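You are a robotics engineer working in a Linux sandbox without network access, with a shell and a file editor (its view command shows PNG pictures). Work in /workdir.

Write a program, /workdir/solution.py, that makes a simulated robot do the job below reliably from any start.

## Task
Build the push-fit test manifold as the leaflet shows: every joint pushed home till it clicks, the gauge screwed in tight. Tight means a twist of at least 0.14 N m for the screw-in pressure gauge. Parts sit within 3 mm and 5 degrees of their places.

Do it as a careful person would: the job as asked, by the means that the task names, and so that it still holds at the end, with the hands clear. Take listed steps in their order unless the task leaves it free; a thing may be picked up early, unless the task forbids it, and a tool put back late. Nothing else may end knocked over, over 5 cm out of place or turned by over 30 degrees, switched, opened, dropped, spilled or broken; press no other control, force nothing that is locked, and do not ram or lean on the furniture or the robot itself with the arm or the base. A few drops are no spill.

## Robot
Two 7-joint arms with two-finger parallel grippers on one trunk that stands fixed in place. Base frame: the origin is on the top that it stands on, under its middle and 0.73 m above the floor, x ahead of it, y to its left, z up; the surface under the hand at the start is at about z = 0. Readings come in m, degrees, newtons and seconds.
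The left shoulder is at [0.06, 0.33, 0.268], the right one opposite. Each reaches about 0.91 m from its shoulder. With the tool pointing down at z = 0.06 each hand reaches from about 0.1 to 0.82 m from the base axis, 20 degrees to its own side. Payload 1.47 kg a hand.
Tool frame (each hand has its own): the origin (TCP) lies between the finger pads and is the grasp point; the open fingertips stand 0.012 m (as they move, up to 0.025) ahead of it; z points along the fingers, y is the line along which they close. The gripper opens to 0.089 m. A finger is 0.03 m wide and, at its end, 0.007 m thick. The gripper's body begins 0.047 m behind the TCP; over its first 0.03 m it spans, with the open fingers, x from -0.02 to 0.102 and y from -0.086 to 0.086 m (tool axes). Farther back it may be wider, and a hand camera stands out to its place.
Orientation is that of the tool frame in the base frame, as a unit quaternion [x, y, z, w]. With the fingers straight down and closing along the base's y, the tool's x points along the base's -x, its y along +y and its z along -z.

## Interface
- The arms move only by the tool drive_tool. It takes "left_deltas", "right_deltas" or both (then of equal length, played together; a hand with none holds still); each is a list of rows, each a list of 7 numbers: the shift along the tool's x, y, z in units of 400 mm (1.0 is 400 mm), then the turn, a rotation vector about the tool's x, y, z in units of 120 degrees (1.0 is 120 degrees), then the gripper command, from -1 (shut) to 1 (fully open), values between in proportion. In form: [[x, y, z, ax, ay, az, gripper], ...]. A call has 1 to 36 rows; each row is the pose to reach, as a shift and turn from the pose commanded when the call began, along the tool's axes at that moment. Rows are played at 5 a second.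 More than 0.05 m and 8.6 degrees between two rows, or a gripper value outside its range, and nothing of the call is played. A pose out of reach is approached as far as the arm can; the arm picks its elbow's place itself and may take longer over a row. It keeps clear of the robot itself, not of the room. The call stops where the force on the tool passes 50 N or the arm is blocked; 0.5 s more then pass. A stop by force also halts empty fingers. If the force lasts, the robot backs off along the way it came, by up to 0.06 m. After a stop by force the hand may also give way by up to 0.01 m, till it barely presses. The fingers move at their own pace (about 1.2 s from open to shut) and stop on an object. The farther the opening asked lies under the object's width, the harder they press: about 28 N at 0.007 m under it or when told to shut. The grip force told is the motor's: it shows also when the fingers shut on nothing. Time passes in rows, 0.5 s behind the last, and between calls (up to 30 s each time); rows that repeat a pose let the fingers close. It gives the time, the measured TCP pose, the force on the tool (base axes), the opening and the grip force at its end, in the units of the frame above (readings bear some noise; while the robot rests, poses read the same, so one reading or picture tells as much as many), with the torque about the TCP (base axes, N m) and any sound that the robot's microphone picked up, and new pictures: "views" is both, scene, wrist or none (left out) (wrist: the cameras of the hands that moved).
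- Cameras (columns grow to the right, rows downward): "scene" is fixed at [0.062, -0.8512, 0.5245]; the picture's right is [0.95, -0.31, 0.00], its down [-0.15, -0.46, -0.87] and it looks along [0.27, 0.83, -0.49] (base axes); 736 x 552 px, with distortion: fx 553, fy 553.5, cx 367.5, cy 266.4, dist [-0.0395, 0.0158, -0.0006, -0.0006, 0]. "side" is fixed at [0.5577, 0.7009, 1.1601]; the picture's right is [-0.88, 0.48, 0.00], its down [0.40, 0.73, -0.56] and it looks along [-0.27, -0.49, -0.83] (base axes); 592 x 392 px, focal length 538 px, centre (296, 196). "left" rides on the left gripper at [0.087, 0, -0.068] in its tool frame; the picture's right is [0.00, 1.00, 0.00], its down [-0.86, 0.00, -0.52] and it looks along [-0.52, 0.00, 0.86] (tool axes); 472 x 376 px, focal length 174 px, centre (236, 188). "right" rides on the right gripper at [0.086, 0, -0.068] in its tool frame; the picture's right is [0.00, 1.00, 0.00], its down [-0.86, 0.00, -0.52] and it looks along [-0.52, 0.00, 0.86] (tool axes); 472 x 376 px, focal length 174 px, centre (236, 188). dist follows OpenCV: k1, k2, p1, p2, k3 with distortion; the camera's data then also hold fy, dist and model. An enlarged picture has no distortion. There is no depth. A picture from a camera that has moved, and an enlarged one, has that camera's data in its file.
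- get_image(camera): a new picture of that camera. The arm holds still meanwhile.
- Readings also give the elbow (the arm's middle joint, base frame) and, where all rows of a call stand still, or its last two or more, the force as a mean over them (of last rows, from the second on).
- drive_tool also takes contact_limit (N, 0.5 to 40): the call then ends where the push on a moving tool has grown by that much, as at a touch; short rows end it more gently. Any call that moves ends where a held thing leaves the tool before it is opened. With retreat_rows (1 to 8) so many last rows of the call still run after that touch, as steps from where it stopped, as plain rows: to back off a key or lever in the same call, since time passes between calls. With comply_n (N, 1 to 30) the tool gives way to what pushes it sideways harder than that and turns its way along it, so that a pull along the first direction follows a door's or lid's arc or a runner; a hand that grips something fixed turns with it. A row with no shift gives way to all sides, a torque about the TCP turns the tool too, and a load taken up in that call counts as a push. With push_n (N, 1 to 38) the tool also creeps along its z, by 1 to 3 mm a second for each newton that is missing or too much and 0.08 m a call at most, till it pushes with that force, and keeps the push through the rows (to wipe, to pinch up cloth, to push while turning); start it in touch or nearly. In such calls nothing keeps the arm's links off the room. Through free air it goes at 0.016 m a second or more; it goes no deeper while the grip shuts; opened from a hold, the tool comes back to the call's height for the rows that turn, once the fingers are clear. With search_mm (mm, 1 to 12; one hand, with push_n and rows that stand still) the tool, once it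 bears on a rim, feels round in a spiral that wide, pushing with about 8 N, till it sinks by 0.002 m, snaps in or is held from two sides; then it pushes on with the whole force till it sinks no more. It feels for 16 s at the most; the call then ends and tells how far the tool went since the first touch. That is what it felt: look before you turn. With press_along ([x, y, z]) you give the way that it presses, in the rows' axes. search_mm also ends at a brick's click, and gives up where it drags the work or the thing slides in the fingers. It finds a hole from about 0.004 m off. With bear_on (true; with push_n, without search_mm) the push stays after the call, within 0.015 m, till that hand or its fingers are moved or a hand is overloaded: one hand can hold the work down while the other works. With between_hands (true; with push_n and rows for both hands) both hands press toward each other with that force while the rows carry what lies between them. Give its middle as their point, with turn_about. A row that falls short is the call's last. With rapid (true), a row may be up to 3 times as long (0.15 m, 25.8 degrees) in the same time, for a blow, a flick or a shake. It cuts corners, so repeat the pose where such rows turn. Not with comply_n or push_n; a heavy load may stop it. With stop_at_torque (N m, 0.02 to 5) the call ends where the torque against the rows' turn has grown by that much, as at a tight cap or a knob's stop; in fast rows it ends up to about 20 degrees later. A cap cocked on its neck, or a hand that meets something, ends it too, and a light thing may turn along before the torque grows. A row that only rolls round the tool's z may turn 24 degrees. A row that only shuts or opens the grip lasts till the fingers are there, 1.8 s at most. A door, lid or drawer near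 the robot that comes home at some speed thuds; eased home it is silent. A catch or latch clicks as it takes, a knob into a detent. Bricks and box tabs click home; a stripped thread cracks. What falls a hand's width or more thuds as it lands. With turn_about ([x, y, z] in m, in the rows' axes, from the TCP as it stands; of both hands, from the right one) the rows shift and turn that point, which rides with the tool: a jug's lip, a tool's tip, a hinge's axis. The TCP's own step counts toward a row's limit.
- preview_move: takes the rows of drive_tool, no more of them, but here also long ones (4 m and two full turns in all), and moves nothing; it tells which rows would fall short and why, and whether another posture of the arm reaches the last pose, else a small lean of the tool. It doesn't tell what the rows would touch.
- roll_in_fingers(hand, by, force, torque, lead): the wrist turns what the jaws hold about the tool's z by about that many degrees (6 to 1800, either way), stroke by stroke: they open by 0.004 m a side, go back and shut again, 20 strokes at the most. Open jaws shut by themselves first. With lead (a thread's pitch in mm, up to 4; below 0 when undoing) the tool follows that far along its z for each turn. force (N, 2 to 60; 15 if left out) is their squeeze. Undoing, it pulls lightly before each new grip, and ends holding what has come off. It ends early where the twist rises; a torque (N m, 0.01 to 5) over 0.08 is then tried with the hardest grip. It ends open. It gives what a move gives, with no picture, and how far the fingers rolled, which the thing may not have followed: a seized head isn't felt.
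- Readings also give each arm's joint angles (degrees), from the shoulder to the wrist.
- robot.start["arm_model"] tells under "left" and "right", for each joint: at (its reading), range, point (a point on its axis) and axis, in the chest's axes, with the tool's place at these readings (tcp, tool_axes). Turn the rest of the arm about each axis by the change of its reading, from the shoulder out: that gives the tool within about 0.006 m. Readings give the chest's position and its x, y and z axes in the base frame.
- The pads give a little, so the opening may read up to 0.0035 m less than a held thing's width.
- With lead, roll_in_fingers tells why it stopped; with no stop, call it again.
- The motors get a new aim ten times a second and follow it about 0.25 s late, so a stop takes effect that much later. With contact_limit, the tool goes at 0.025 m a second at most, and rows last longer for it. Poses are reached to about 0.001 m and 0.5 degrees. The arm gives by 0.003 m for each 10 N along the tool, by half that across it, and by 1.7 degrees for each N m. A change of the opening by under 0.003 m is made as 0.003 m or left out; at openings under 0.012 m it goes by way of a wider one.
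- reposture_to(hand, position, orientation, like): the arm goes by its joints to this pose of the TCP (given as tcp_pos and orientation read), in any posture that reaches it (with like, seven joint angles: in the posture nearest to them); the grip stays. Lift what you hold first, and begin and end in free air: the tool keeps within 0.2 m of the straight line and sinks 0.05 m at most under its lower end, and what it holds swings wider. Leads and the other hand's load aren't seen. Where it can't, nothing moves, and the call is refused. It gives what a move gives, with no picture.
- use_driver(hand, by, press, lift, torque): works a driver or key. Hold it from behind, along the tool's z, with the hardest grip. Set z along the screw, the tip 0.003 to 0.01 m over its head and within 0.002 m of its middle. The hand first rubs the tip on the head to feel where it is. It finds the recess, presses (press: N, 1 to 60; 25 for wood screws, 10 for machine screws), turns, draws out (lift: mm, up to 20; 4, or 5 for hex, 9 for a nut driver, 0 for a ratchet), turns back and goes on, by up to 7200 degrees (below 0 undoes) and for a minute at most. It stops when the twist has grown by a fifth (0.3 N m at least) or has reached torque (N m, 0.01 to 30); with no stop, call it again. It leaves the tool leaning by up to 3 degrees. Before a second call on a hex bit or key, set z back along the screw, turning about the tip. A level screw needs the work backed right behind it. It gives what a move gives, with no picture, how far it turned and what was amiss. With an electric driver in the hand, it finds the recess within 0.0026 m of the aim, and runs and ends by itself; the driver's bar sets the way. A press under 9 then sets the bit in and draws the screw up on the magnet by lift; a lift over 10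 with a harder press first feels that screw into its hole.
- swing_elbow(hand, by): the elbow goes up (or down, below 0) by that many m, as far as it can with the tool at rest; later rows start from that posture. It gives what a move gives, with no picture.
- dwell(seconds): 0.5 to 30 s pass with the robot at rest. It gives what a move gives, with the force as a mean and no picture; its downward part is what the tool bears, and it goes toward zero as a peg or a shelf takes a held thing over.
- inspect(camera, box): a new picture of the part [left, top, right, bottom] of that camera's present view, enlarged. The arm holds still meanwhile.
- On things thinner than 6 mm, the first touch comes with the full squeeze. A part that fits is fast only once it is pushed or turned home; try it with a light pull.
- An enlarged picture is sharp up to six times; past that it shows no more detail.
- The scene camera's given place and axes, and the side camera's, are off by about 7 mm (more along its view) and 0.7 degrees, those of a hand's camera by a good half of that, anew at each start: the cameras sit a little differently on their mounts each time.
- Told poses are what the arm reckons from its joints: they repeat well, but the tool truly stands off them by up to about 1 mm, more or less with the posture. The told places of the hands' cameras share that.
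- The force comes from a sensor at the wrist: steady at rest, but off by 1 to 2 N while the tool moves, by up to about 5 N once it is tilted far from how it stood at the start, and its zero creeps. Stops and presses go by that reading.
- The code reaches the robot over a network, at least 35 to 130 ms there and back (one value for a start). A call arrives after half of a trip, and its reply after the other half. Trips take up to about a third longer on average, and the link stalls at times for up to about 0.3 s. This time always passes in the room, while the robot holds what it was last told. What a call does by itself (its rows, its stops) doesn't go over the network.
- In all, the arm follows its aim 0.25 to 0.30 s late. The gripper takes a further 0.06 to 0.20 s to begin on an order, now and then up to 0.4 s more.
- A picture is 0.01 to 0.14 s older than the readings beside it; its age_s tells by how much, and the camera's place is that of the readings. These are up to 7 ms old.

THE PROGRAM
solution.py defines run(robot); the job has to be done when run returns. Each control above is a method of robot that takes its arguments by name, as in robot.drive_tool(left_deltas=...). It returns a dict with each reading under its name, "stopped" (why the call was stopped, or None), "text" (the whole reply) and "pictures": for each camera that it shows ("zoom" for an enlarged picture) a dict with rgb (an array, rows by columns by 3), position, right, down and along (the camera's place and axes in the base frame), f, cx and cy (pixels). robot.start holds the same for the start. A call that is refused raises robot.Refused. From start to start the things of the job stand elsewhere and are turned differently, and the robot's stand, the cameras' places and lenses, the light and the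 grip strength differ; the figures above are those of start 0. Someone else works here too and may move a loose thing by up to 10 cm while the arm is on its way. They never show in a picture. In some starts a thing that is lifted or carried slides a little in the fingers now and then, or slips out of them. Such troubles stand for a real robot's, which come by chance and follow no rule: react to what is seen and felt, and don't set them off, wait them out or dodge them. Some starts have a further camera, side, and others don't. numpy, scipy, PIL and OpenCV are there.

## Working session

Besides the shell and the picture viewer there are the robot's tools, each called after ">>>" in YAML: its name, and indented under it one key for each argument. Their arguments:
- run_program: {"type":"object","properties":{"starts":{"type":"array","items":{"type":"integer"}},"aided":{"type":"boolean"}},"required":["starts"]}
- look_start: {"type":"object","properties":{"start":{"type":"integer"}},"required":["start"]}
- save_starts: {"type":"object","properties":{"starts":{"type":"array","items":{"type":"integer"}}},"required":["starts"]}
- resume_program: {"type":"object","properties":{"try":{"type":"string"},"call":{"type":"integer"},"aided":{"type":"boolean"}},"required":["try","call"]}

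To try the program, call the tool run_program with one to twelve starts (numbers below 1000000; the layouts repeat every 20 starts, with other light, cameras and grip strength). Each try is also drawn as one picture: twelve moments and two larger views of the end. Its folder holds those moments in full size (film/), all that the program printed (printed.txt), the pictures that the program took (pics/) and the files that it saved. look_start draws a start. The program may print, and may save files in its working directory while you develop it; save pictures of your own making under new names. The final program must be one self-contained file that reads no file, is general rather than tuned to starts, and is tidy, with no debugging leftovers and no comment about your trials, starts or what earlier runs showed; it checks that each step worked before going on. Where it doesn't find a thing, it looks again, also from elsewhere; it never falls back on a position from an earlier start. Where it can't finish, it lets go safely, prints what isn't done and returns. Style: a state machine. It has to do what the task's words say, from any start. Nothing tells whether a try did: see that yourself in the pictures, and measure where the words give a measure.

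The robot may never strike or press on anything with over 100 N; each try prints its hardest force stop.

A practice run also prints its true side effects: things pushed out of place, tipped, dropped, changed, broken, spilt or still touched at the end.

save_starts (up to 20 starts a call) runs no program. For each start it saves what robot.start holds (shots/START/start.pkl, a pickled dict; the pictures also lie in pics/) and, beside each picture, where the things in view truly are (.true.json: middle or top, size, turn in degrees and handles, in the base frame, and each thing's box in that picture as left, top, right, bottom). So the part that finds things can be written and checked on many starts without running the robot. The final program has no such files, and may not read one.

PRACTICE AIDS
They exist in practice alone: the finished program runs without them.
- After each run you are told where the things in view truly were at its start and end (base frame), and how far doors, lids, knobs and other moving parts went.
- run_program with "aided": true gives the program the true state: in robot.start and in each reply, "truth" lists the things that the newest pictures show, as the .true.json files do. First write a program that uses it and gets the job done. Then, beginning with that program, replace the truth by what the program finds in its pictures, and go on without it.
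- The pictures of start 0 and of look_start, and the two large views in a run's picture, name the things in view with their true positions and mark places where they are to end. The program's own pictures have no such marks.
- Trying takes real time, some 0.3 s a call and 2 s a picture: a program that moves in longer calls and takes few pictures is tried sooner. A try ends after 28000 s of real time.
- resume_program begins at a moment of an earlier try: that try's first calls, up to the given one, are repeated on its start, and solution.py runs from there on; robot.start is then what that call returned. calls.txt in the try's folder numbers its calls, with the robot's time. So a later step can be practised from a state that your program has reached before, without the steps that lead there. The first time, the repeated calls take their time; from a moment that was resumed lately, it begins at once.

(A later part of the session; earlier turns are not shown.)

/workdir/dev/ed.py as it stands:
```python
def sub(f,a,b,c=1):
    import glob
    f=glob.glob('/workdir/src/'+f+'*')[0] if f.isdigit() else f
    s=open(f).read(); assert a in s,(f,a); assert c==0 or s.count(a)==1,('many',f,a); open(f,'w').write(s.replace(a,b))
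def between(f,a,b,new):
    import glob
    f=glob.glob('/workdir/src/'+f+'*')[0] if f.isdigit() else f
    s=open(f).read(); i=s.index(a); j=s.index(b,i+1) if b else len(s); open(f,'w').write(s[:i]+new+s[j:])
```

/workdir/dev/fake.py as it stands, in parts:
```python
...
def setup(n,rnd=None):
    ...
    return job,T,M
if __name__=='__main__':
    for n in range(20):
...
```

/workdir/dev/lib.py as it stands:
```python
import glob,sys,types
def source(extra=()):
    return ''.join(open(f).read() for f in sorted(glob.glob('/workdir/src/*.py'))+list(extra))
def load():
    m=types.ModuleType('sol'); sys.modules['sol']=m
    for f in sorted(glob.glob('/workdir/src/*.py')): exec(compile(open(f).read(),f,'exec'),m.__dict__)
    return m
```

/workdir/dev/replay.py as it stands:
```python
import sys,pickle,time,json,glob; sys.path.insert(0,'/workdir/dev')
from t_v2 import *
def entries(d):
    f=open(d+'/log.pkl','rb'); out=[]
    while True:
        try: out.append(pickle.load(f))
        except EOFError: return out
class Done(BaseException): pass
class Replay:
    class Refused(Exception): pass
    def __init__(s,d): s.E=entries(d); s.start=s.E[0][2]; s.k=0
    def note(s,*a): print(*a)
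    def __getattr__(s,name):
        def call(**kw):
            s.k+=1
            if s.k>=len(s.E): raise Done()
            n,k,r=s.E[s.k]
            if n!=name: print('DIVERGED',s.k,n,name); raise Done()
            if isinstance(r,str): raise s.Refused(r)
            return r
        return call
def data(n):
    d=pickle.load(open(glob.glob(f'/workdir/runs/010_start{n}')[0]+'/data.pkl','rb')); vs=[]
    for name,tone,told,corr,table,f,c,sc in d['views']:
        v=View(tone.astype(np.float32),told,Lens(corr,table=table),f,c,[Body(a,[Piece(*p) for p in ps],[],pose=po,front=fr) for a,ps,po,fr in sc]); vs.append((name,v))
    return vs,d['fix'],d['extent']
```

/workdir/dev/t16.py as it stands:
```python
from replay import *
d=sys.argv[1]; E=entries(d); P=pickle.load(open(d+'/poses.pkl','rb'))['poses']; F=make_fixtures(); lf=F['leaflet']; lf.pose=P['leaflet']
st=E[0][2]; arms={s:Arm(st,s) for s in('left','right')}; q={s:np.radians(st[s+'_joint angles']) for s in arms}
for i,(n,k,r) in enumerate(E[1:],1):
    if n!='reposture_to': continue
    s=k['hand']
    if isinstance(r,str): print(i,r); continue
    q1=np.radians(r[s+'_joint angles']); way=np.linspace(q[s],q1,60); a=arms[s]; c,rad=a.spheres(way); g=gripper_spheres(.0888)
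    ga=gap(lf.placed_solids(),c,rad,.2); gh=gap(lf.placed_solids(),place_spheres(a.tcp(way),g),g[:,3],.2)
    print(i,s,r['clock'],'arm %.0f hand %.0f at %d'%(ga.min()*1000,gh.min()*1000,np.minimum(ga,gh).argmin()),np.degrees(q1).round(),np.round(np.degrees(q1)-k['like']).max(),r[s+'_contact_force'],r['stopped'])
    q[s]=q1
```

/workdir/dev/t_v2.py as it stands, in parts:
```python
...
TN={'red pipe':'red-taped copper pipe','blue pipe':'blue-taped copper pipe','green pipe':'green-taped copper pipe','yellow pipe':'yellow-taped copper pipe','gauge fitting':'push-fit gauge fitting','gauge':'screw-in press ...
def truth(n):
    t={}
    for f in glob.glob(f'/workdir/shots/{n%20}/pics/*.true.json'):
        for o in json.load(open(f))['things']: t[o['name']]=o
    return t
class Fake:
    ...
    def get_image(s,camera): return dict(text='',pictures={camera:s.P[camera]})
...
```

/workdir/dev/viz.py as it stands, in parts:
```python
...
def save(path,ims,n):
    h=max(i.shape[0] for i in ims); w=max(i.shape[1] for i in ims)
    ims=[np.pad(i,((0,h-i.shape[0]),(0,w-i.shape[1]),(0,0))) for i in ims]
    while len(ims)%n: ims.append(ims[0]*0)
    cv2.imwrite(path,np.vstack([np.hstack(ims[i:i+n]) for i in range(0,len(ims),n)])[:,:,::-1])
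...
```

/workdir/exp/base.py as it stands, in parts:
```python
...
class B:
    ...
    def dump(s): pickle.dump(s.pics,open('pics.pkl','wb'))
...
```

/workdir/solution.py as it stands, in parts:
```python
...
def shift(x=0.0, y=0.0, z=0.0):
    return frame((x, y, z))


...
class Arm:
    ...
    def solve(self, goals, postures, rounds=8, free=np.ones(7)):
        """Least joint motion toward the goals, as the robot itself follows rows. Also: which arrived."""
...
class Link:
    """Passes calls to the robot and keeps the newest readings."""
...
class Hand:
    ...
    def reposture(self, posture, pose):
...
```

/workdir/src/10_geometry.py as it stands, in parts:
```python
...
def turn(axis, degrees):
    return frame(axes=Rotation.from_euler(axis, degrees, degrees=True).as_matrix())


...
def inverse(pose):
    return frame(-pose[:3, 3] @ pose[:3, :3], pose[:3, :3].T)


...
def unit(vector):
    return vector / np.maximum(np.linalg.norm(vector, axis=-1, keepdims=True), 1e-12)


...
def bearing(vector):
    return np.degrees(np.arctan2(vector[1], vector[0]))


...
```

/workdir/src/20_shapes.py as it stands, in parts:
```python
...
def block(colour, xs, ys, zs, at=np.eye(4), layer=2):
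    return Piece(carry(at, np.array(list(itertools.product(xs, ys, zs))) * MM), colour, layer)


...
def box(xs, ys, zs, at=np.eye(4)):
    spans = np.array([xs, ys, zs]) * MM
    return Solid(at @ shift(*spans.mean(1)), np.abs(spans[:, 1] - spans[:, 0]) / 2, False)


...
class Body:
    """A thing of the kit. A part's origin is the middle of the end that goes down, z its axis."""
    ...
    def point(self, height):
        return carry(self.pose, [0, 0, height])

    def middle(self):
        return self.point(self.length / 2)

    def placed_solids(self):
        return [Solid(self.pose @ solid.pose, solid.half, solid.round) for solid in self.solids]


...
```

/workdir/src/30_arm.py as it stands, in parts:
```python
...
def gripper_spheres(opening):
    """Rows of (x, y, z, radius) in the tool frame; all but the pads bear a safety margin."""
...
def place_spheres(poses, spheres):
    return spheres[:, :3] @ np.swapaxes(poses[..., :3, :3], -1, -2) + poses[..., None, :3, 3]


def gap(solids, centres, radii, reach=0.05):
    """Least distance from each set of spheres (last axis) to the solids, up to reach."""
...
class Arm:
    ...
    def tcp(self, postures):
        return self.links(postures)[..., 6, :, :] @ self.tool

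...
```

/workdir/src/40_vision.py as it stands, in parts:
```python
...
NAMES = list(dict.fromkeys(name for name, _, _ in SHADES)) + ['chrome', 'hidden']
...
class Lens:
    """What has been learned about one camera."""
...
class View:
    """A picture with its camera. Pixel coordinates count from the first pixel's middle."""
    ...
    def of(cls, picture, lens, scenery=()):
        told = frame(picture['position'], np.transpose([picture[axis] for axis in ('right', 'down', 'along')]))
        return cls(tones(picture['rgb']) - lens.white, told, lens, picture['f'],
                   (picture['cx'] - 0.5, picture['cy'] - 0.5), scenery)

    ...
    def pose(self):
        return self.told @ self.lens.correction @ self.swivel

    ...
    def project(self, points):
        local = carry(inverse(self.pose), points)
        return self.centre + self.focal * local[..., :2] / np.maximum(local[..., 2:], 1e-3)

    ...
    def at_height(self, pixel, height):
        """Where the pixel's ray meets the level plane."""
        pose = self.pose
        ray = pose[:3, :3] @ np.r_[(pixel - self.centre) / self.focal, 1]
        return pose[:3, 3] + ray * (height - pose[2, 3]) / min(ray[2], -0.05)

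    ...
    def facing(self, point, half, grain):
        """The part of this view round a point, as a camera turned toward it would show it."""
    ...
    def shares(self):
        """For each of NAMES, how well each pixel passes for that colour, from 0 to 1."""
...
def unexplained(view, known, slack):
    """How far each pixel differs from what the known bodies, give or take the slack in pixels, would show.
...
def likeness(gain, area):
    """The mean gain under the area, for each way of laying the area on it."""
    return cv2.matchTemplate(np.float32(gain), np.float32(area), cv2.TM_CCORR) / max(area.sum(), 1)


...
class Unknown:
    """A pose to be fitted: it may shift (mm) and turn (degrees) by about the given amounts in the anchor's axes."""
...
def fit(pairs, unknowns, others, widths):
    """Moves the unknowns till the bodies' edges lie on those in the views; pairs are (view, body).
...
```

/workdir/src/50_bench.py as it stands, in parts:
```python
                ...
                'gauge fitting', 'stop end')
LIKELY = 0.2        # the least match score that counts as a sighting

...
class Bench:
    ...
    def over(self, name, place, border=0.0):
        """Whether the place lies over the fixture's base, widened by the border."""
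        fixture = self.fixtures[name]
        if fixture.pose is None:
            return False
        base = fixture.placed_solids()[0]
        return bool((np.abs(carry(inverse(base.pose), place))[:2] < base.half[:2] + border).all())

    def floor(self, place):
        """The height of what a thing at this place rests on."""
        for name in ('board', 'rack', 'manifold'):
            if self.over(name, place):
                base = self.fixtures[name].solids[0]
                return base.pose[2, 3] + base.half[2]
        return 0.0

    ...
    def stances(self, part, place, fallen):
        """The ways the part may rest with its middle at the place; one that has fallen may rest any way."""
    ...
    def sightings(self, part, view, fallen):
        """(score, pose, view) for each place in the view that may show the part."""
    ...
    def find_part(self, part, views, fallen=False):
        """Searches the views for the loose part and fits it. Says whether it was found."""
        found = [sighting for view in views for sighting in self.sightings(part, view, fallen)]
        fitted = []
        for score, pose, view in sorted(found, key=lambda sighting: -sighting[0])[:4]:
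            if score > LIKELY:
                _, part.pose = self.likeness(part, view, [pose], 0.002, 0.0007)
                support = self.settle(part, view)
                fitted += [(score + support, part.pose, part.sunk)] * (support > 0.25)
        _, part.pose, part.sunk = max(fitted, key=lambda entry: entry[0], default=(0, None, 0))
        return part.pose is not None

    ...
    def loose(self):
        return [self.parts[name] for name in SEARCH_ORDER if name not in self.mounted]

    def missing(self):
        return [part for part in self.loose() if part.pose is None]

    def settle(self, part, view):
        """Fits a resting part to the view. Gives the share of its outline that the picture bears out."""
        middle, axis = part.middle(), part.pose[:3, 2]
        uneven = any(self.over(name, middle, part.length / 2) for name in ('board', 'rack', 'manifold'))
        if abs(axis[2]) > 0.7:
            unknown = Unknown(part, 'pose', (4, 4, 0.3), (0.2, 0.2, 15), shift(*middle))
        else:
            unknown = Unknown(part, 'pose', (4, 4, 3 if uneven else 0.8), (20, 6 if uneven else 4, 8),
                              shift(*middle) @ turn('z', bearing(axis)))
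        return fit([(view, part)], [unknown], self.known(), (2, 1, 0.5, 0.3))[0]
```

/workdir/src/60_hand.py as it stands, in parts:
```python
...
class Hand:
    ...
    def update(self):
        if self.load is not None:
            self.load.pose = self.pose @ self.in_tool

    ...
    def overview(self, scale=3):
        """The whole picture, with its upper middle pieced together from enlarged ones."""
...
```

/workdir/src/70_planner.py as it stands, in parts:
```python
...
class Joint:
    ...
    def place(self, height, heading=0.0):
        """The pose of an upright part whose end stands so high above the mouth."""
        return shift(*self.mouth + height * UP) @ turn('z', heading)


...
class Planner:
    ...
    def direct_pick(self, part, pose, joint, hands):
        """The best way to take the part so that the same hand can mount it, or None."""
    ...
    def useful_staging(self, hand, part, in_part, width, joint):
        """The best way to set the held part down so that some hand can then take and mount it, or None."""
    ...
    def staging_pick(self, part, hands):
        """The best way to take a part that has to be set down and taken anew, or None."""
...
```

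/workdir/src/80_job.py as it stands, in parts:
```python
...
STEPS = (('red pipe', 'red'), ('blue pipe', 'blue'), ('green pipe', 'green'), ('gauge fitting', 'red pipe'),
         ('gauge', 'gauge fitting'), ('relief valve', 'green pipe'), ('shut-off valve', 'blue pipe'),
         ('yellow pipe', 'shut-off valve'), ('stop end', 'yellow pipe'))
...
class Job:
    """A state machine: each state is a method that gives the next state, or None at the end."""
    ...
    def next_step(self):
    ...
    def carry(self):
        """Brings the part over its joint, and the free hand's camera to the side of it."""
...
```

View /workdir/view/a.png

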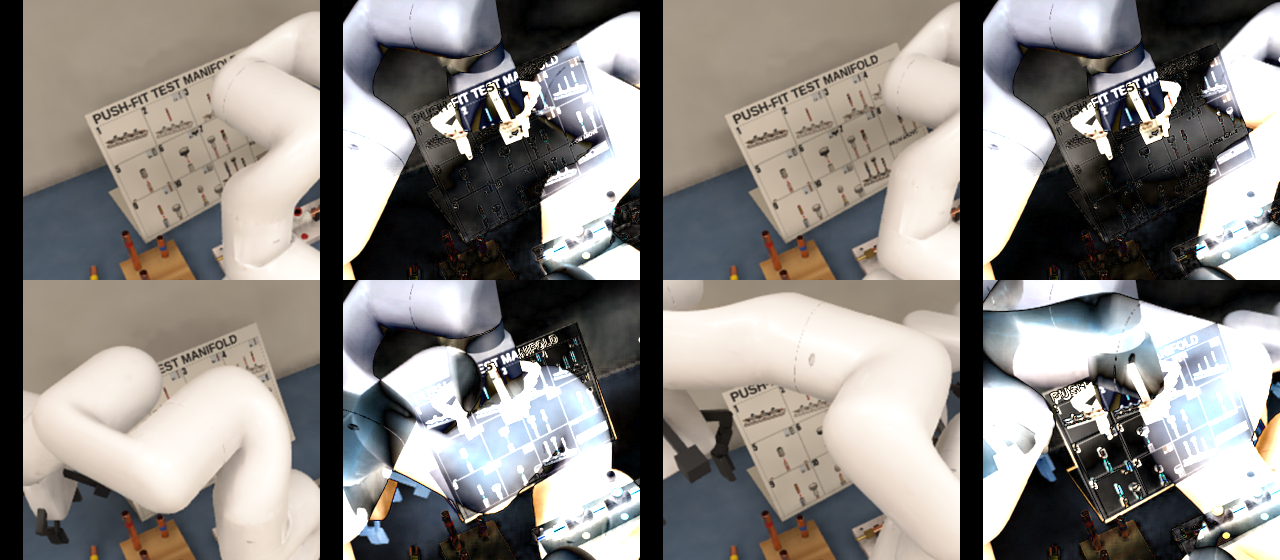

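```bash
cd /workdir && cat >> dev/t16.py <<'E'
if len(sys.argv)>2:
    i=int(sys.argv[2]); s=E[i][1]['hand']; a=arms[s]; print(E[i][2]['text'][:900]); print(E[i][1]); print(E[i-1][2]['clock'])
    way=np.linspace(np.radians(E[i-1][2][s+'_joint angles']),np.radians(E[i][2][s+'_joint angles']),11); g=gripper_spheres(.0888)
    for w in way:
        c=place_spheres(a.tcp(w),g); gs=gap(lf.placed_solids(),c[:,None],g[:,3:],.2); k=gs.argmin()
        print(np.round(a.tcp(w)[:3,3]*1000),np.round(g[k]*1000),np.round(carry(inverse(lf.pose),c[k])*1000),round(gs[k]*1000))
E
python dev/t16.py runs/015_start77 53 | tail -32
```

```text
clock: 113.6
left_tcp_pos: [0.433, 0.5336, 0.1489]
left_orientation: [-0.499, 0.866, 0.001, 0.0]
left_contact_force: [-0.1, -0.2, 0.2]
left_wrist_torque: [0.02, -0.01, 0.01]
left_width: 0.0888
left_finger_force: 0.1
left_joint angles: [-23.2, -2.4, -5.4, 133.5, -0.4, 48.9, -148.3]
left_elbow: [0.095, 0.3499, 0.563]
right_tcp_pos: [0.2209, -0.4803, 0.4302]
right_orientation: [0.129, 0.984, 0.016, -0.119]
right_contact_force: [-0.3, -0.8, -0.1]
right_wrist_torque: [0.11, -0.04, -0.02]
right_width: 0.0888
right_finger_force: 0.0
right_joint angles: [-38.1, -33.9, 0.9, 112.1, -5.2, 114.5, 155.9]
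right_elbow: [-0.0339, -0.2551, 0.5399]
chest position: [0.0001, 0.0001, 0.2683]
chest axes: [[1.0, 0.0, 0.0], [0.0, 1.0, 0.0], [0.0, 0.0, 1.0]]
{'hand': 'left', 'position': [0.4327064066957952, 0.5344989136235858, 0.14851428437903713], 'orientation': [-0.4999999999999996, 0.8660254037844387, 3.0616169978683806e-17, 5.302876193624535e-17], 'like': [-28.78511157795565, -2.3528803685600312, -1.3240261791680393e-14, 133.6667661849408, 0.008196216630570317, 48.6907525105064, -148.77157817258822]}
111.0
[536.  34. 445.] [-12.  48.   9.   4.] [  15. -130.  410.] 200
[560.  90. 413.] [-12.  48.   9.   4.] [ 45. -76. 380.] 178
[576. 147. 380.] [-12. -48.   9.   4.] [127. -76. 397.] 140
[584. 205. 348.] [-12. -48.   9.   4.] [143. -20. 362.] 102
[584. 262. 316.] [-12. -48.   9.   4.] [150.  37. 327.] 67
[575. 318. 286.] [-12. -48.   9.   4.] [150.  94. 293.] 42
[559. 371. 256.] [-12. -48.   9.   4.] [141. 149. 260.] 30
[536. 420. 227.] [-12. -48.   9.   4.] [124. 200. 228.] 25
[507. 464. 200.] [ 12. -48.   9.   4.] [ 87. 230. 195.] 42
[472. 502. 174.] [  0. -78. -61.  11.] [ 83. 262. 238.] 75
[433. 534. 150.] [  0. -78. -61.  11.] [ 53. 300. 210.] 107
```

```bash
cd /workdir && cat > dev/x_leaf.py <<'E'

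def run(robot):
    link=Link(robot); R,L=Hand(link,'right'),Hand(link,'left'); R.other,L.other=L,R; a=L.arm
    go=lambda h,q:h.reposture(q,h.arm.tcp(q))
    go(R,np.radians([4,-33,-1,112,7,113,-145.])); go(L,np.radians([3,-33,-1,112,7,113,-146.])); go(R,np.radians([-38,-34,1,112,-5,115,156.]))
    A,B=np.radians([16,-11,15,108,2,45,-95.]),np.radians([-23.2,-2.4,-5.4,133.5,-.4,48.9,-148.3])
    def pic(): return cv2.GaussianBlur(robot.get_image(camera='scene')['pictures']['scene']['rgb'].astype(np.float32),(0,0),1.5)
    def off(q,d): return a.solve(shift(-d*.82,0,d*.57)@a.tcp(q[None]),q[None])[0][0]
    go(L,A); ref=pic()
    for n,d in ((10,0),(10,-.01),(10,-.018),(1,.03),(1,.015),(1,0),(1,-.01),(-1,.03),(-1,.015),(-1,0)):
        a0,b0=off(A,d),off(B,d)
        if n>0:
            go(L,a0); t=link.reading['clock']
            for q in np.linspace(a0,b0,n+1)[1:]: go(L,q)
            t=link.reading['clock']-t
            go(L,off(B,.12)); go(L,off(A,.12))
        else:
            go(L,off(A,.12)); go(L,off(B,.12)); go(L,b0); go(L,a0)
        go(L,A); p=pic(); dd=np.abs(p/p.mean()-ref/ref.mean()).max(2)*128; print(n,d,'changed',int((dd>25).sum()),round(t,1)); ref=p
E
python - <<'E'
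import sys; sys.path.insert(0,'dev'); import lib
open('solution.py','w').write(lib.source(['dev/x_leaf.py']))
E
```

```text
(no output)
```

>>> run_program:
  starts: [77]

```text
start 77: the program crashed; ended at 40 s after 29 calls; force stops 1, the hardest at 68 N; side effects: none; picture: runs/016_start77/film.png
truly, at the start (base frame, m): red-taped copper pipe middle [0.395, 0.435, 0.07], turned -90.0 degrees; blue-taped copper pipe middle [0.395, 0.375, 0.043], turned -90.0 degrees; green-taped copper pipe middle [0.315, 0.435, 0.055], turned -90.0 degrees; push-fit gauge fitting middle [0.374, -0.365, 0.013], turned -18.0 degrees; screw-in pressure gauge middle [0.207, -0.138, 0.022], turned 42.0 degrees; push-fit relief valve middle [0.295, -0.206, 0.016], turned 90.0 degrees; push-fit shut-off valve middle [0.284, -0.341, 0.015], turned -103.0 degrees; yellow-taped copper pipe middle [0.424, 0.521, 0.008], turned -105.0 degrees; push-fit stop end middle [0.397, 0.066, 0.016], turned -145.0 degrees; leaflet middle [0.578, 0.2, 0.133], turned -83.0 degrees
truly, at the end (base frame, m): red-taped copper pipe middle [0.395, 0.435, 0.07], turned -90.0 degrees; blue-taped copper pipe middle [0.395, 0.375, 0.043], turned -90.0 degrees; green-taped copper pipe middle [0.315, 0.435, 0.055], turned -90.0 degrees; push-fit gauge fitting middle [0.374, -0.365, 0.013], turned -18.0 degrees; screw-in pressure gauge middle [0.207, -0.138, 0.022], turned 42.0 degrees; push-fit relief valve middle [0.295, -0.206, 0.016], turned 90.0 degrees; push-fit shut-off valve middle [0.284, -0.341, 0.015], turned -103.0 degrees; yellow-taped copper pipe middle [0.424, 0.521, 0.008], turned -105.0 degrees; push-fit stop end middle [0.397, 0.066, 0.016], turned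 -145.0 degrees; leaflet middle [0.575, 0.259, 0.133], turned -79.0 degrees
10 0 changed 1797 10.8
Traceback (most recent call last):
  File "solution.py", line 1864, in run
    for q in np.linspace(a0,b0,n+1)[1:]: go(L,q)
                                         ~~^^^^^
  File "solution.py", line 1854, in <lambda>
    go=lambda h,q:h.reposture(q,h.arm.tcp(q))
                  ~~~~~~~~~~~^^^^^^^^^^^^^^^^
  File "solution.py", line 1109, in reposture
    raise Setback(f'the {self.side} arm was stopped on its way: {reply["stopped"]}')
<run_path>.Setback: the left arm was stopped on its way: stopped (left hand): the force on the tool passed its limit at 68 N (the readings are from after the stop); the commanded pose is now the measured one
```

```bash
cd /workdir && tail -12 runs/016_start77/calls.txt | cut -c1-250; python - <<'E'
import cv2,glob,numpy as np
fs=sorted(glob.glob('runs/016_start77/film/*')); print(fs)
ims=[cv2.imread(f) for f in fs]
cv2.imwrite('view/a.png',np.vstack([np.hstack([ims[0],ims[-1]]),np.hstack([cv2.resize(cv2.imread(f),(640,480)) for f in (sorted(glob.glob('runs/016_start77/pics/*scene.png'))[0],sorted(glob.glob('runs/016_start77/pics/*scene.png'))[-1])])]))
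E
```

```text
18 28.5 s reposture_to
19 30.3 s reposture_to
20 30.4 s get_image
21 31.3 s reposture_to
22 32.2 s reposture_to
23 33.3 s reposture_to
24 34.2 s reposture_to
25 35.1 s reposture_to
26 36.8 s reposture_to
27 37.8 s reposture_to
28 38.8 s reposture_to
29 39.8 s reposture_to
['runs/016_start77/film/00_0s.png', 'runs/016_start77/film/01_11s.png', 'runs/016_start77/film/02_11s.png', 'runs/016_start77/film/03_13s.png', 'runs/016_start77/film/04_18s.png', 'runs/016_start77/film/05_24s.png', 'runs/016_start77/film/06_24s.png', 'runs/016_start77/film/07_30s.png', 'runs/016_start77/film/08_30s.png', 'runs/016_start77/film/09_37s.png', 'runs/016_start77/film/10_37s.png', 'runs/016_start77/film/11_40s.png']
```

View /workdir/view/a.png

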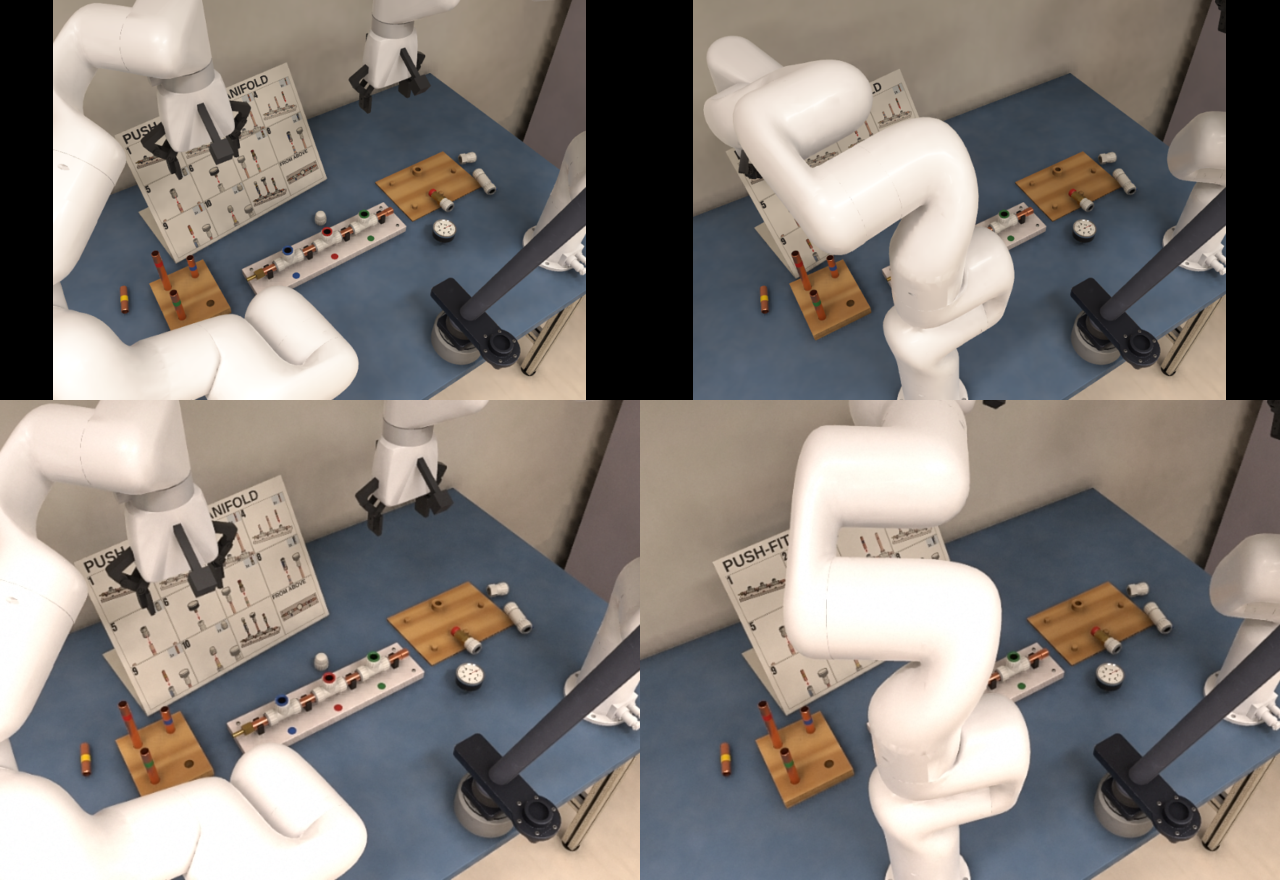

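```bash
cd /workdir && cat > dev/t17.py <<'E'
from t_v2 import *
ims=[]
for n,cam in ((17,'scene'),(0,'side'),(2,'scene')):
    st=pickle.load(open(f'shots/{n}/start.pkl','rb')); 
    if cam not in st['pictures']: continue
    p=st['pictures'][cam]; v=View.of(p,Lens()); l=truth(n)['leaflet']; pose=shift(*l['centre'][:2])@turn('z',l['yaw']+90)@shift(-.097); im=cv2.resize(p['rgb'],None,fx=2,fy=2)
    for a,L,c in ((35,.323,(255,0,0)),(27,.297,(0,255,0)),(20,.282,(0,0,255)),(90,.193,(255,255,0))):
        px=v.project(carry(pose@turn('y',a),[(0,-.21,0),(0,-.21,L),(0,.21,L),(0,.21,0)]))*2+.5; cv2.polylines(im,[px.astype(np.int32)],True,c,1)
    c=(v.project(np.array(l['centre']))*2).astype(int); im=cv2.copyMakeBorder(im,300,300,300,300,0); ims.append(im[c[1]+80:c[1]+520,c[0]+80:c[0]+520])
viz.save('view/a.png',ims,3)
E
python dev/t17.py
```

```text
(no output)
```

View /workdir/view/a.png

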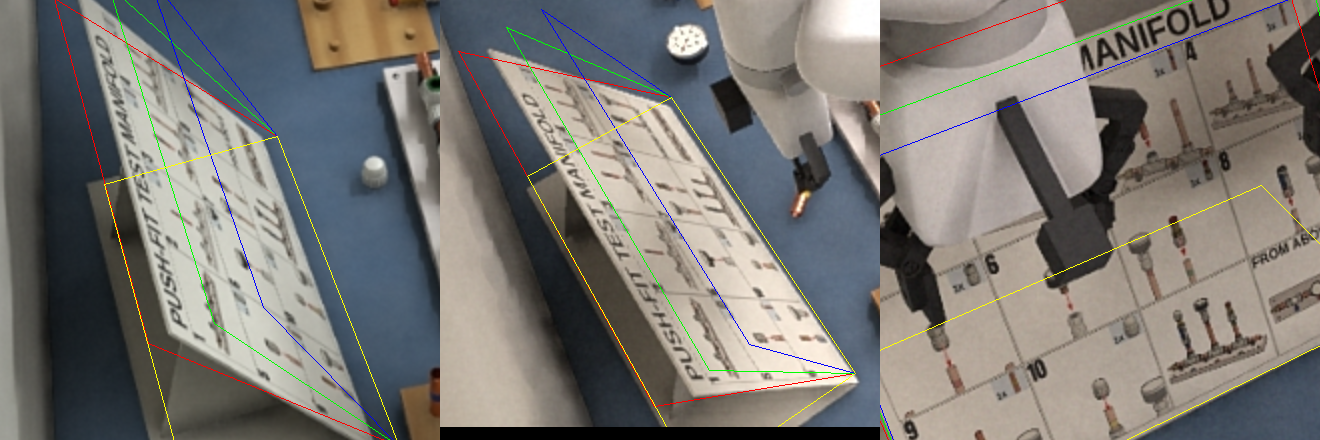

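```bash
cd /workdir && python - <<'E'
import cv2,glob,numpy as np
im=cv2.imread('runs/016_start77/film.png'); a=im[600:,:]
b=np.hstack([cv2.resize(cv2.imread(f'runs/015_start77/pics/{n}.png'),(640,510)) for n in ('003_right','009_left')])
cv2.imwrite('view/a.png',np.vstack([a,b]))
E
```

```text
(no output)
```

View /workdir/view/a.png

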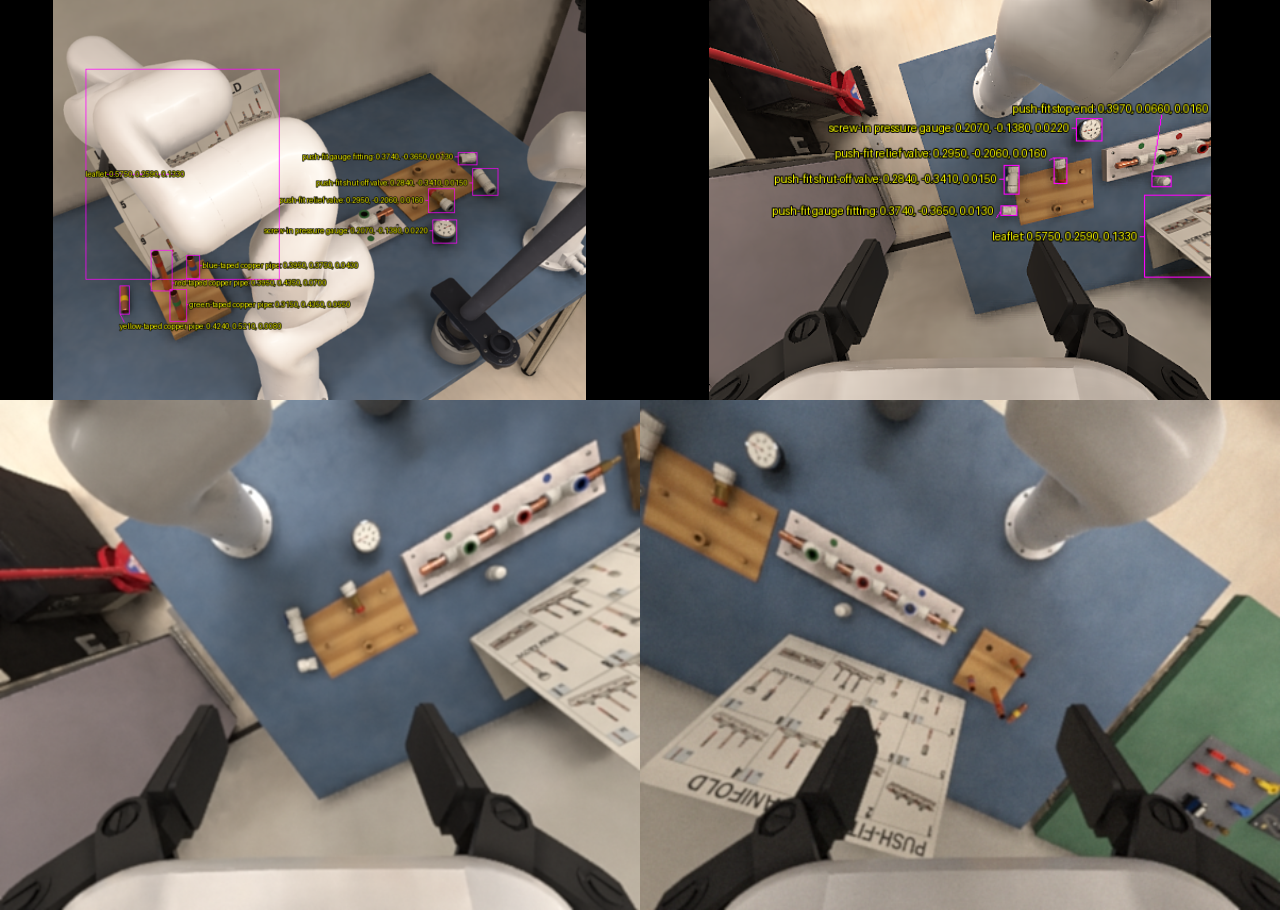

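```bash
cd /workdir && cat > dev/t18.py <<'E'
from replay import *
from scipy.optimize import least_squares
d='runs/015_start77'; E=entries(d); D=pickle.load(open(d+'/poses.pkl','rb')); P=D['poses']['leaflet']
p=E[9][2]['pictures']['left']; v=View.of(p,Lens()); k=472/640
for name,px in (('top y+',(934-640,856-400)),('bot y+',(965-640,700-400)),('bot y-',(790-640,634-400)),('top y-',(640-640,768-400))):
    px=np.array(px)*k-.5
    for y in (.21,-.21):
        if (y>0)!=(name[-1]=='+'): continue
        o=carry(inverse(P),v.pose[:3,3]); r=carry(inverse(P),v.at_height(px,0))-o; t=(y-o[1])/r[1]; print(name,np.round((o+t*r)*1000),'ray',np.round(o*1000),np.round(unit(r),2))
E
python dev/t18.py; cat shots/17/pics/*scene.true.json | python -c "import json,sys; print([t for t in json.load(sys.stdin)['things'] if t['name']=='leaflet'])"
```

```text
[{'name': 'leaflet', 'centre': [0.578, 0.2, 0.133], 'size': [0.42, 0.193, 0.265], 'yaw': -83.0, 'tilt': 0, 'foot_top_z': [0.0, 0.265], 'box': [157, 186, 307, 452]}]Traceback (most recent call last):
  File "/workdir/dev/t18.py", line 4, in <module>
    p=E[9][2]['pictures']['left']; v=View.of(p,Lens()); k=472/640
      ~~~~~~~~~~~~~~~~~~~^^^^^^^^
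KeyError: 'left'
```

```bash
cd /workdir && sed -i "s/p=E\[9\]\[2\]\['pictures'\]\['left'\]/p=[e for e in E if e[0]=='get_image'][1][2]['pictures']['left']/" dev/t18.py && python dev/t18.py
```

```text
top y+ [123. 210. 273.] ray [-243.   95.  515.] [ 0.81  0.25 -0.53]
bot y+ [ -4. 210.  16.] ray [-243.   95.  515.] [ 0.42  0.2  -0.88]
bot y- [   7. -210.   -2.] ray [-243.   95.  515.] [ 0.38 -0.47 -0.79]
top y- [ 149. -210.  254.] ray [-243.   95.  515.] [ 0.7  -0.54 -0.47]
```

```bash
cd /workdir && python - <<'E'
import sys; sys.path.insert(0,'dev')
from ed import *
between('20',"    sheet = turn('y', 35)","    return {body.name","""    sheet = turn('y', 27)
    leaflet = Body('leaflet', [block('white', (0, 1), (-210, 210), (0, 110), at=sheet),
                               block('hidden', (0, 1), (-210, 210), (110, 297), at=sheet)],
                   [box((-2, 60), (-213, 213), (0, 302), sheet), box((60, 200), (-213, 213), (0, 110)),
                    box((110, 200), (-213, 213), (0, 270))])
""")
E
cat > dev/t19.py <<'E'
from replay import *
d=sys.argv[1]; job=Job(Replay(d)); b=job.bench; n=int(d.split('start')[1]); T=truth(n)
class Stop(BaseException): pass
def fp(part,views,fallen=False): raise Stop()
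import sol
old=b.find_part; b.find_part=fp
job.travel=lambda mv:None
E=entries(d); D=pickle.load(open(d+'/poses.pkl','rb'))
# rebuild the two overviews
link=job.link; R=link.robot; idx=[i for i,e in enumerate(E) if e[0]=='get_image'][:2]; ov=[]
for h,i in zip(job.hands,idx):
    R.k=i-1; link.reading.update(E[i-1][2]); ov.append(h.overview())
for k,f in b.fixtures.items(): f.pose=D['poses'][k]
b.extent=D['extent']; b.surveyed=True; b.find_part=old
if __name__=='__main__':
  for p in b.missing():
    f=sorted([s for v in ov for s in b.sightings(p,v,False)],key=lambda s:-s[0])[:3]; ok=b.find_part(p,ov)
    print(p.name,[(round(s[0],2),int(np.linalg.norm((carry(s[1],[0,0,p.length/2])-T[TN[p.name]]['centre'])[:2])*1000)) for s in f],ok and np.round((p.middle()-T[TN[p.name]]['centre'])*1000))
  c=np.array(T[TN[sys.argv[2]]]['centre']); w=ov[0].facing(c,.07,.0004); t=w.tone; g=t[...,2]-(t[...,0]+t[...,1])/3
  rgb=np.clip(np.exp(np.dstack([g+t[...,0],g,g+t[...,1]]))-8,0,255).astype(np.uint8); sh=w.shares(); st,_=unexplained(w,list(b.fixtures.values()),5)
  viz.save('view/a.png',[rgb]+[np.dstack([np.uint8(np.clip(x,0,1)*255)]*3) for x in (sh[NAMES.index('white')],sh[NAMES.index('brass')],sh[NAMES.index('red')],sh[NAMES.index('wood')],st)],3)
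E
python dev/t19.py runs/015_start76 'relief valve'
```

```text
red pipe [(-0.01, 64), (-0.02, 99), (-0.02, 6)] False
green pipe [(-0.02, 54), (-0.03, 77), (-0.11, 97)] False
blue pipe [(0.17, 0), (-0.03, 83), (-0.04, 63)] False
gauge [(0.46, 3), (0.45, 8), (0.04, 472)] [-0. -3. -0.]
shut-off valve [(0.52, 6), (0.31, 12), (0.08, 308)] [ 5. -3.  3.]
relief valve [(0.16, 5), (0.12, 586), (0.07, 299)] False
yellow pipe [(0.39, 6), (-0.04, 194), (-0.05, 145)] [ 5.  1. -0.]
gauge fitting [(0.52, 2), (0.35, 9), (0.19, 406)] [-3. -2.  0.]
stop end [(0.57, 74), (0.32, 7), (0.28, 639)] [-41.  61.  -0.]
```

View /workdir/view/a.png

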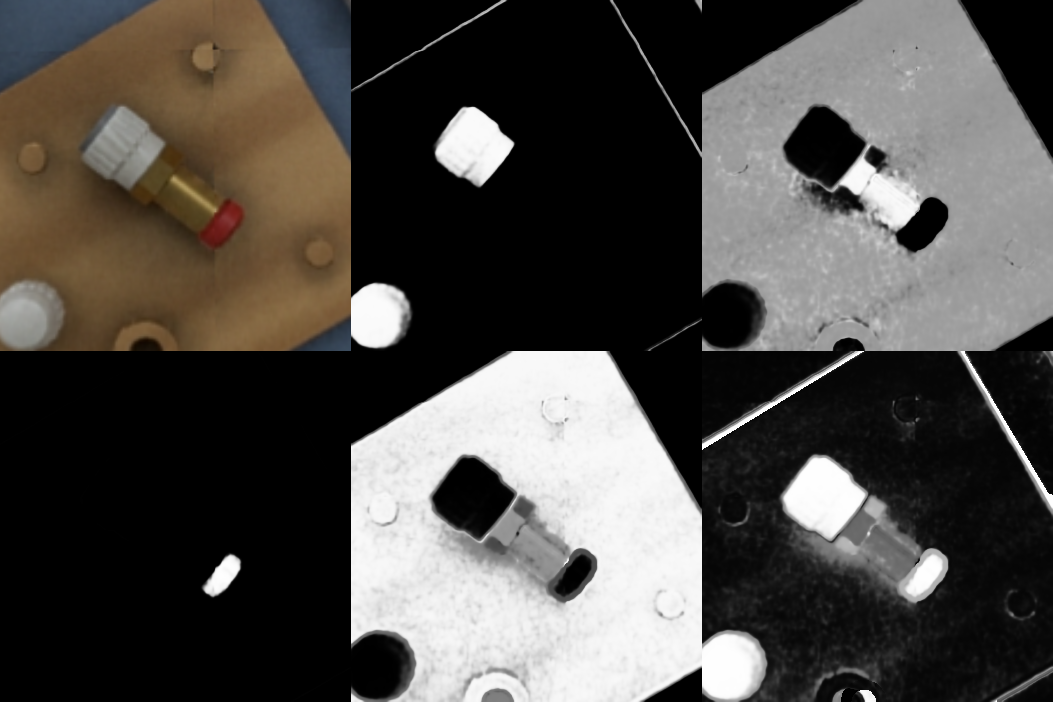

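```bash
cd /workdir && cat > dev/ov.py <<'E'
from replay import *
def overviews(d):
    job=Job(Replay(d)); b=job.bench; link=job.link; R=link.robot; E=R.E; D=pickle.load(open(d+'/poses.pkl','rb'))
    idx=[i for i,e in enumerate(E) if e[0]=='get_image'][:2]; ov=[]
    for h,i in zip(job.hands,idx):
        R.k=i-1; link.reading.update(E[i-1][2]); ov.append(h.overview())
    for k,f in b.fixtures.items(): f.pose=D['poses'][k]
    b.extent=D['extent']; b.surveyed=True
    fit([(v,b.fixtures[k]) for v in ov for k in ('manifold','board','rack')],[Unknown(h.lens,'correction',3,.5) for h in job.hands],[],(5,2.5,1))
    return job,ov,D
E
cat > dev/t20.py <<'E'
from ov import *
rows=[]
for d in sys.argv[2:]:
    job,ov,D=overviews(d); b=job.bench; n=int(d.split('start')[1]); T=truth(n)
    for p in b.loose():
        f=sorted([s for v in ov for s in b.sightings(p,v,False)],key=lambda s:-s[0])[:4]; best=None
        for s,pose,v in f:
            if s<-.05: continue
            _,p.pose=b.likeness(p,v,[pose],.002,.0007); sup=b.settle(p,v); s2=b.likeness(p,v,[p.pose],.001,.0007)[0]
            err=np.linalg.norm((p.middle()-T[TN[p.name]]['centre'])[:2]); ok=err<.012
            rows.append((n,p.name,ok,s,s2,sup))
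            if ok and best is None: best=p.pose,p.sunk
        p.pose,p.sunk=best or (None,0)
pickle.dump(rows,open(sys.argv[1],'wb'))
E
(python dev/t20.py /tmp/r1.pkl runs/014_start* runs/015_start68 & python dev/t20.py /tmp/r2.pkl runs/015_start7* ; wait); cat > dev/t21.py <<'E'
import pickle,numpy as np
R=pickle.load(open('/tmp/r1.pkl','rb'))+pickle.load(open('/tmp/r2.pkl','rb'))
for name in dict.fromkeys(r[1] for r in R):
    t={}
    for r in R:
        if r[1]==name and r[2] and r[4]+r[5]>sum(t.get(r[0],(0,0,-9))[1:]): t[r[0]]=r[3:]
    f=sorted([r[3:]+(r[0],) for r in R if r[1]==name and not r[2]],key=lambda r:-r[1]-r[2])[:4]
    fm=lambda x:' '.join('%.2f'%v if isinstance(v,float) else str(v) for v in x)
    print(name,len(t),'TRUE worst:',[fm(v+(k,)) for k,v in sorted(t.items(),key=lambda kv:kv[1][1]+kv[1][2])[:4]],'FALSE',[fm(x) for x in f])
E
python dev/t21.py
```

```text
red pipe 15 TRUE worst: ['-0.02 0.00 0.00 71', '0.00 0.00 0.00 63', '0.00 0.00 0.00 64', '-0.01 -0.02 0.69 76'] FALSE ['0.01 0.01 0.73 61', '-0.02 -0.02 0.73 65', '-0.01 -0.01 0.71 63', '-0.01 -0.01 0.71 76']
green pipe 10 TRUE worst: ['0.00 0.00 0.00 62', '-0.00 0.00 0.00 65', '0.00 0.00 0.00 61', '-0.01 -0.03 0.78 60'] FALSE ['0.02 0.02 0.72 61', '-0.03 -0.02 0.73 65', '-0.03 -0.03 0.72 64', '-0.04 -0.04 0.65 62']
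blue pipe 14 TRUE worst: ['-0.00 -0.00 0.38 68', '0.01 0.01 0.47 60', '0.09 0.09 0.52 62', '0.13 0.13 0.62 63'] FALSE ['0.00 0.00 0.00 62', '0.00 0.00 0.00 61', '-0.03 -0.00 0.00 71', '0.00 -0.00 0.00 62']
gauge 15 TRUE worst: ['0.37 0.38 0.59 62', '0.41 0.41 0.61 60', '0.39 0.38 0.64 72', '0.49 0.48 0.60 63'] FALSE ['0.06 0.06 0.31 68', '0.03 0.02 0.34 76', '0.07 0.07 0.28 68', '0.17 0.15 0.20 72']
shut-off valve 15 TRUE worst: ['0.41 0.44 0.63 77', '0.51 0.48 0.75 61', '0.40 0.47 0.76 79', '0.48 0.50 0.77 71'] FALSE ['0.10 0.12 0.53 75', '0.06 0.06 0.57 79', '0.04 0.05 0.58 60', '0.04 0.04 0.57 72']
relief valve 15 TRUE worst: ['0.13 0.14 0.75 76', '0.24 0.23 0.70 75', '0.32 0.36 0.65 72', '0.30 0.30 0.73 77'] FALSE ['0.16 0.16 0.55 75', '0.03 0.01 0.55 68', '0.13 0.12 0.43 63', '0.08 0.05 0.47 72']
yellow pipe 15 TRUE worst: ['0.41 0.40 0.77 70', '0.46 0.53 0.67 72', '0.41 0.45 0.75 62', '0.42 0.45 0.79 76'] FALSE ['-0.01 -0.01 0.13 71', '0.00 0.00 0.00 79', '0.00 0.00 0.00 63', '-0.00 0.00 0.00 64']
gauge fitting 15 TRUE worst: ['0.42 0.37 0.67 63', '0.35 0.38 0.79 64', '0.43 0.47 0.75 72', '0.42 0.44 0.77 73'] FALSE ['0.13 0.12 0.64 76', '0.10 0.10 0.65 72', '0.05 0.01 0.68 64', '0.19 0.19 0.45 71']
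stop end 15 TRUE worst: ['0.29 0.37 0.74 76', '0.32 0.38 0.76 72', '0.42 0.46 0.80 62', '0.43 0.50 0.78 70'] FALSE ['0.40 0.39 0.46 68', '0.34 0.35 0.41 60', '0.42 0.40 0.34 63', '0.33 0.35 0.38 65']
```

```bash
cd /workdir && python - <<'E'
import sys; sys.path.insert(0,'dev')
from ed import *
sub('50',"LIKELY = 0.2        # the least match score that counts as a sighting","LIKELY = 0.1        # the least match score that counts as a sighting")
sub('50',"fitted += [(score + support, part.pose, part.sunk)] * (support > 0.25)","fitted += [(score + support, part.pose, part.sunk)] * (support > 0.5 and score + support > 0.8)")
sub('50',"        uneven = any(self.over(name, middle, part.length / 2) for name in ('board', 'rack', 'manifold'))\n",
"        uneven = len({self.floor(part.point(share * part.length)) for share in (0, 0.5, 1)}) > 1 or self.floor(middle) > 0\n")
E
cat > dev/t11.py <<'E'
from fake import *
store=pickle.load(open('dev/layouts.pkl','rb'))
def layout(n):
    job,T,M=setup(n); b=job.bench; rnd=np.random.default_rng(n)
    for k,p in b.parts.items():
        c=np.array(T[TN[k]]['centre']); p.pose=store[n%20].get(k)
        if p.pose is None or np.linalg.norm((p.middle()-c)[:2])>.012:
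            st=b.stances(p,c,False); p.pose=st[rnd.integers(len(st))] if k[-4:]!='pipe' or k=='yellow pipe' else shift(c[0],c[1],.005)
        if k!='shut-off valve': p.pose=shift(*c-p.middle())@p.pose
        if k=='yellow pipe' and c[2]<.009: p.pose=shift(*c)@turn('z',bearing(p.pose[:3,2]))@turn('y',90)@shift(z=-.03)
    return job,T,M
if __name__=='__main__':
  for n in map(int,sys.argv[1:]):
    job,T,M=layout(n); b=job.bench; pl=job.planner; out=[]; t0=time.time()
    for name,host in STEPS:
        job.next_step(); p,j=job.part,job.joint
        mv=pl.direct_pick(p,p.pose,j,job.hands)
        if mv: out.append(f'{name[:3]} {mv.hand.side[0]}{mv.grasp.pitch} {mv.cost:.1f}')
        else:
            mv=pl.staging_pick(p,job.hands)
            st=mv and pl.useful_staging(mv.hand,p,inverse(p.pose)@mv.goal,mv.grasp.width,j)
            out.append(f'{name[:3]} '+(f'STAGE({mv.hand.side[0]}{mv.grasp.pitch} {mv.cost:.1f}{"" if st else " NOPLACE"})' if mv else 'NONE'))
        p.pose=j.place(-j.depth,180.); b.mounted.append(name)
    print(n,' | '.join(out),round(time.time()-t0),flush=True)
E
(python dev/t11.py 0 1 2 3 4 5 6 7 8 9 > /tmp/a.txt & python dev/t11.py 10 11 12 13 14 15 16 17 18 19 > /tmp/b.txt; wait); cat /tmp/a.txt /tmp/b.txt
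```

```text
Still running in the background as job /tmp/bash_jobs.1000/823d045f1603 (pid 4238).
```

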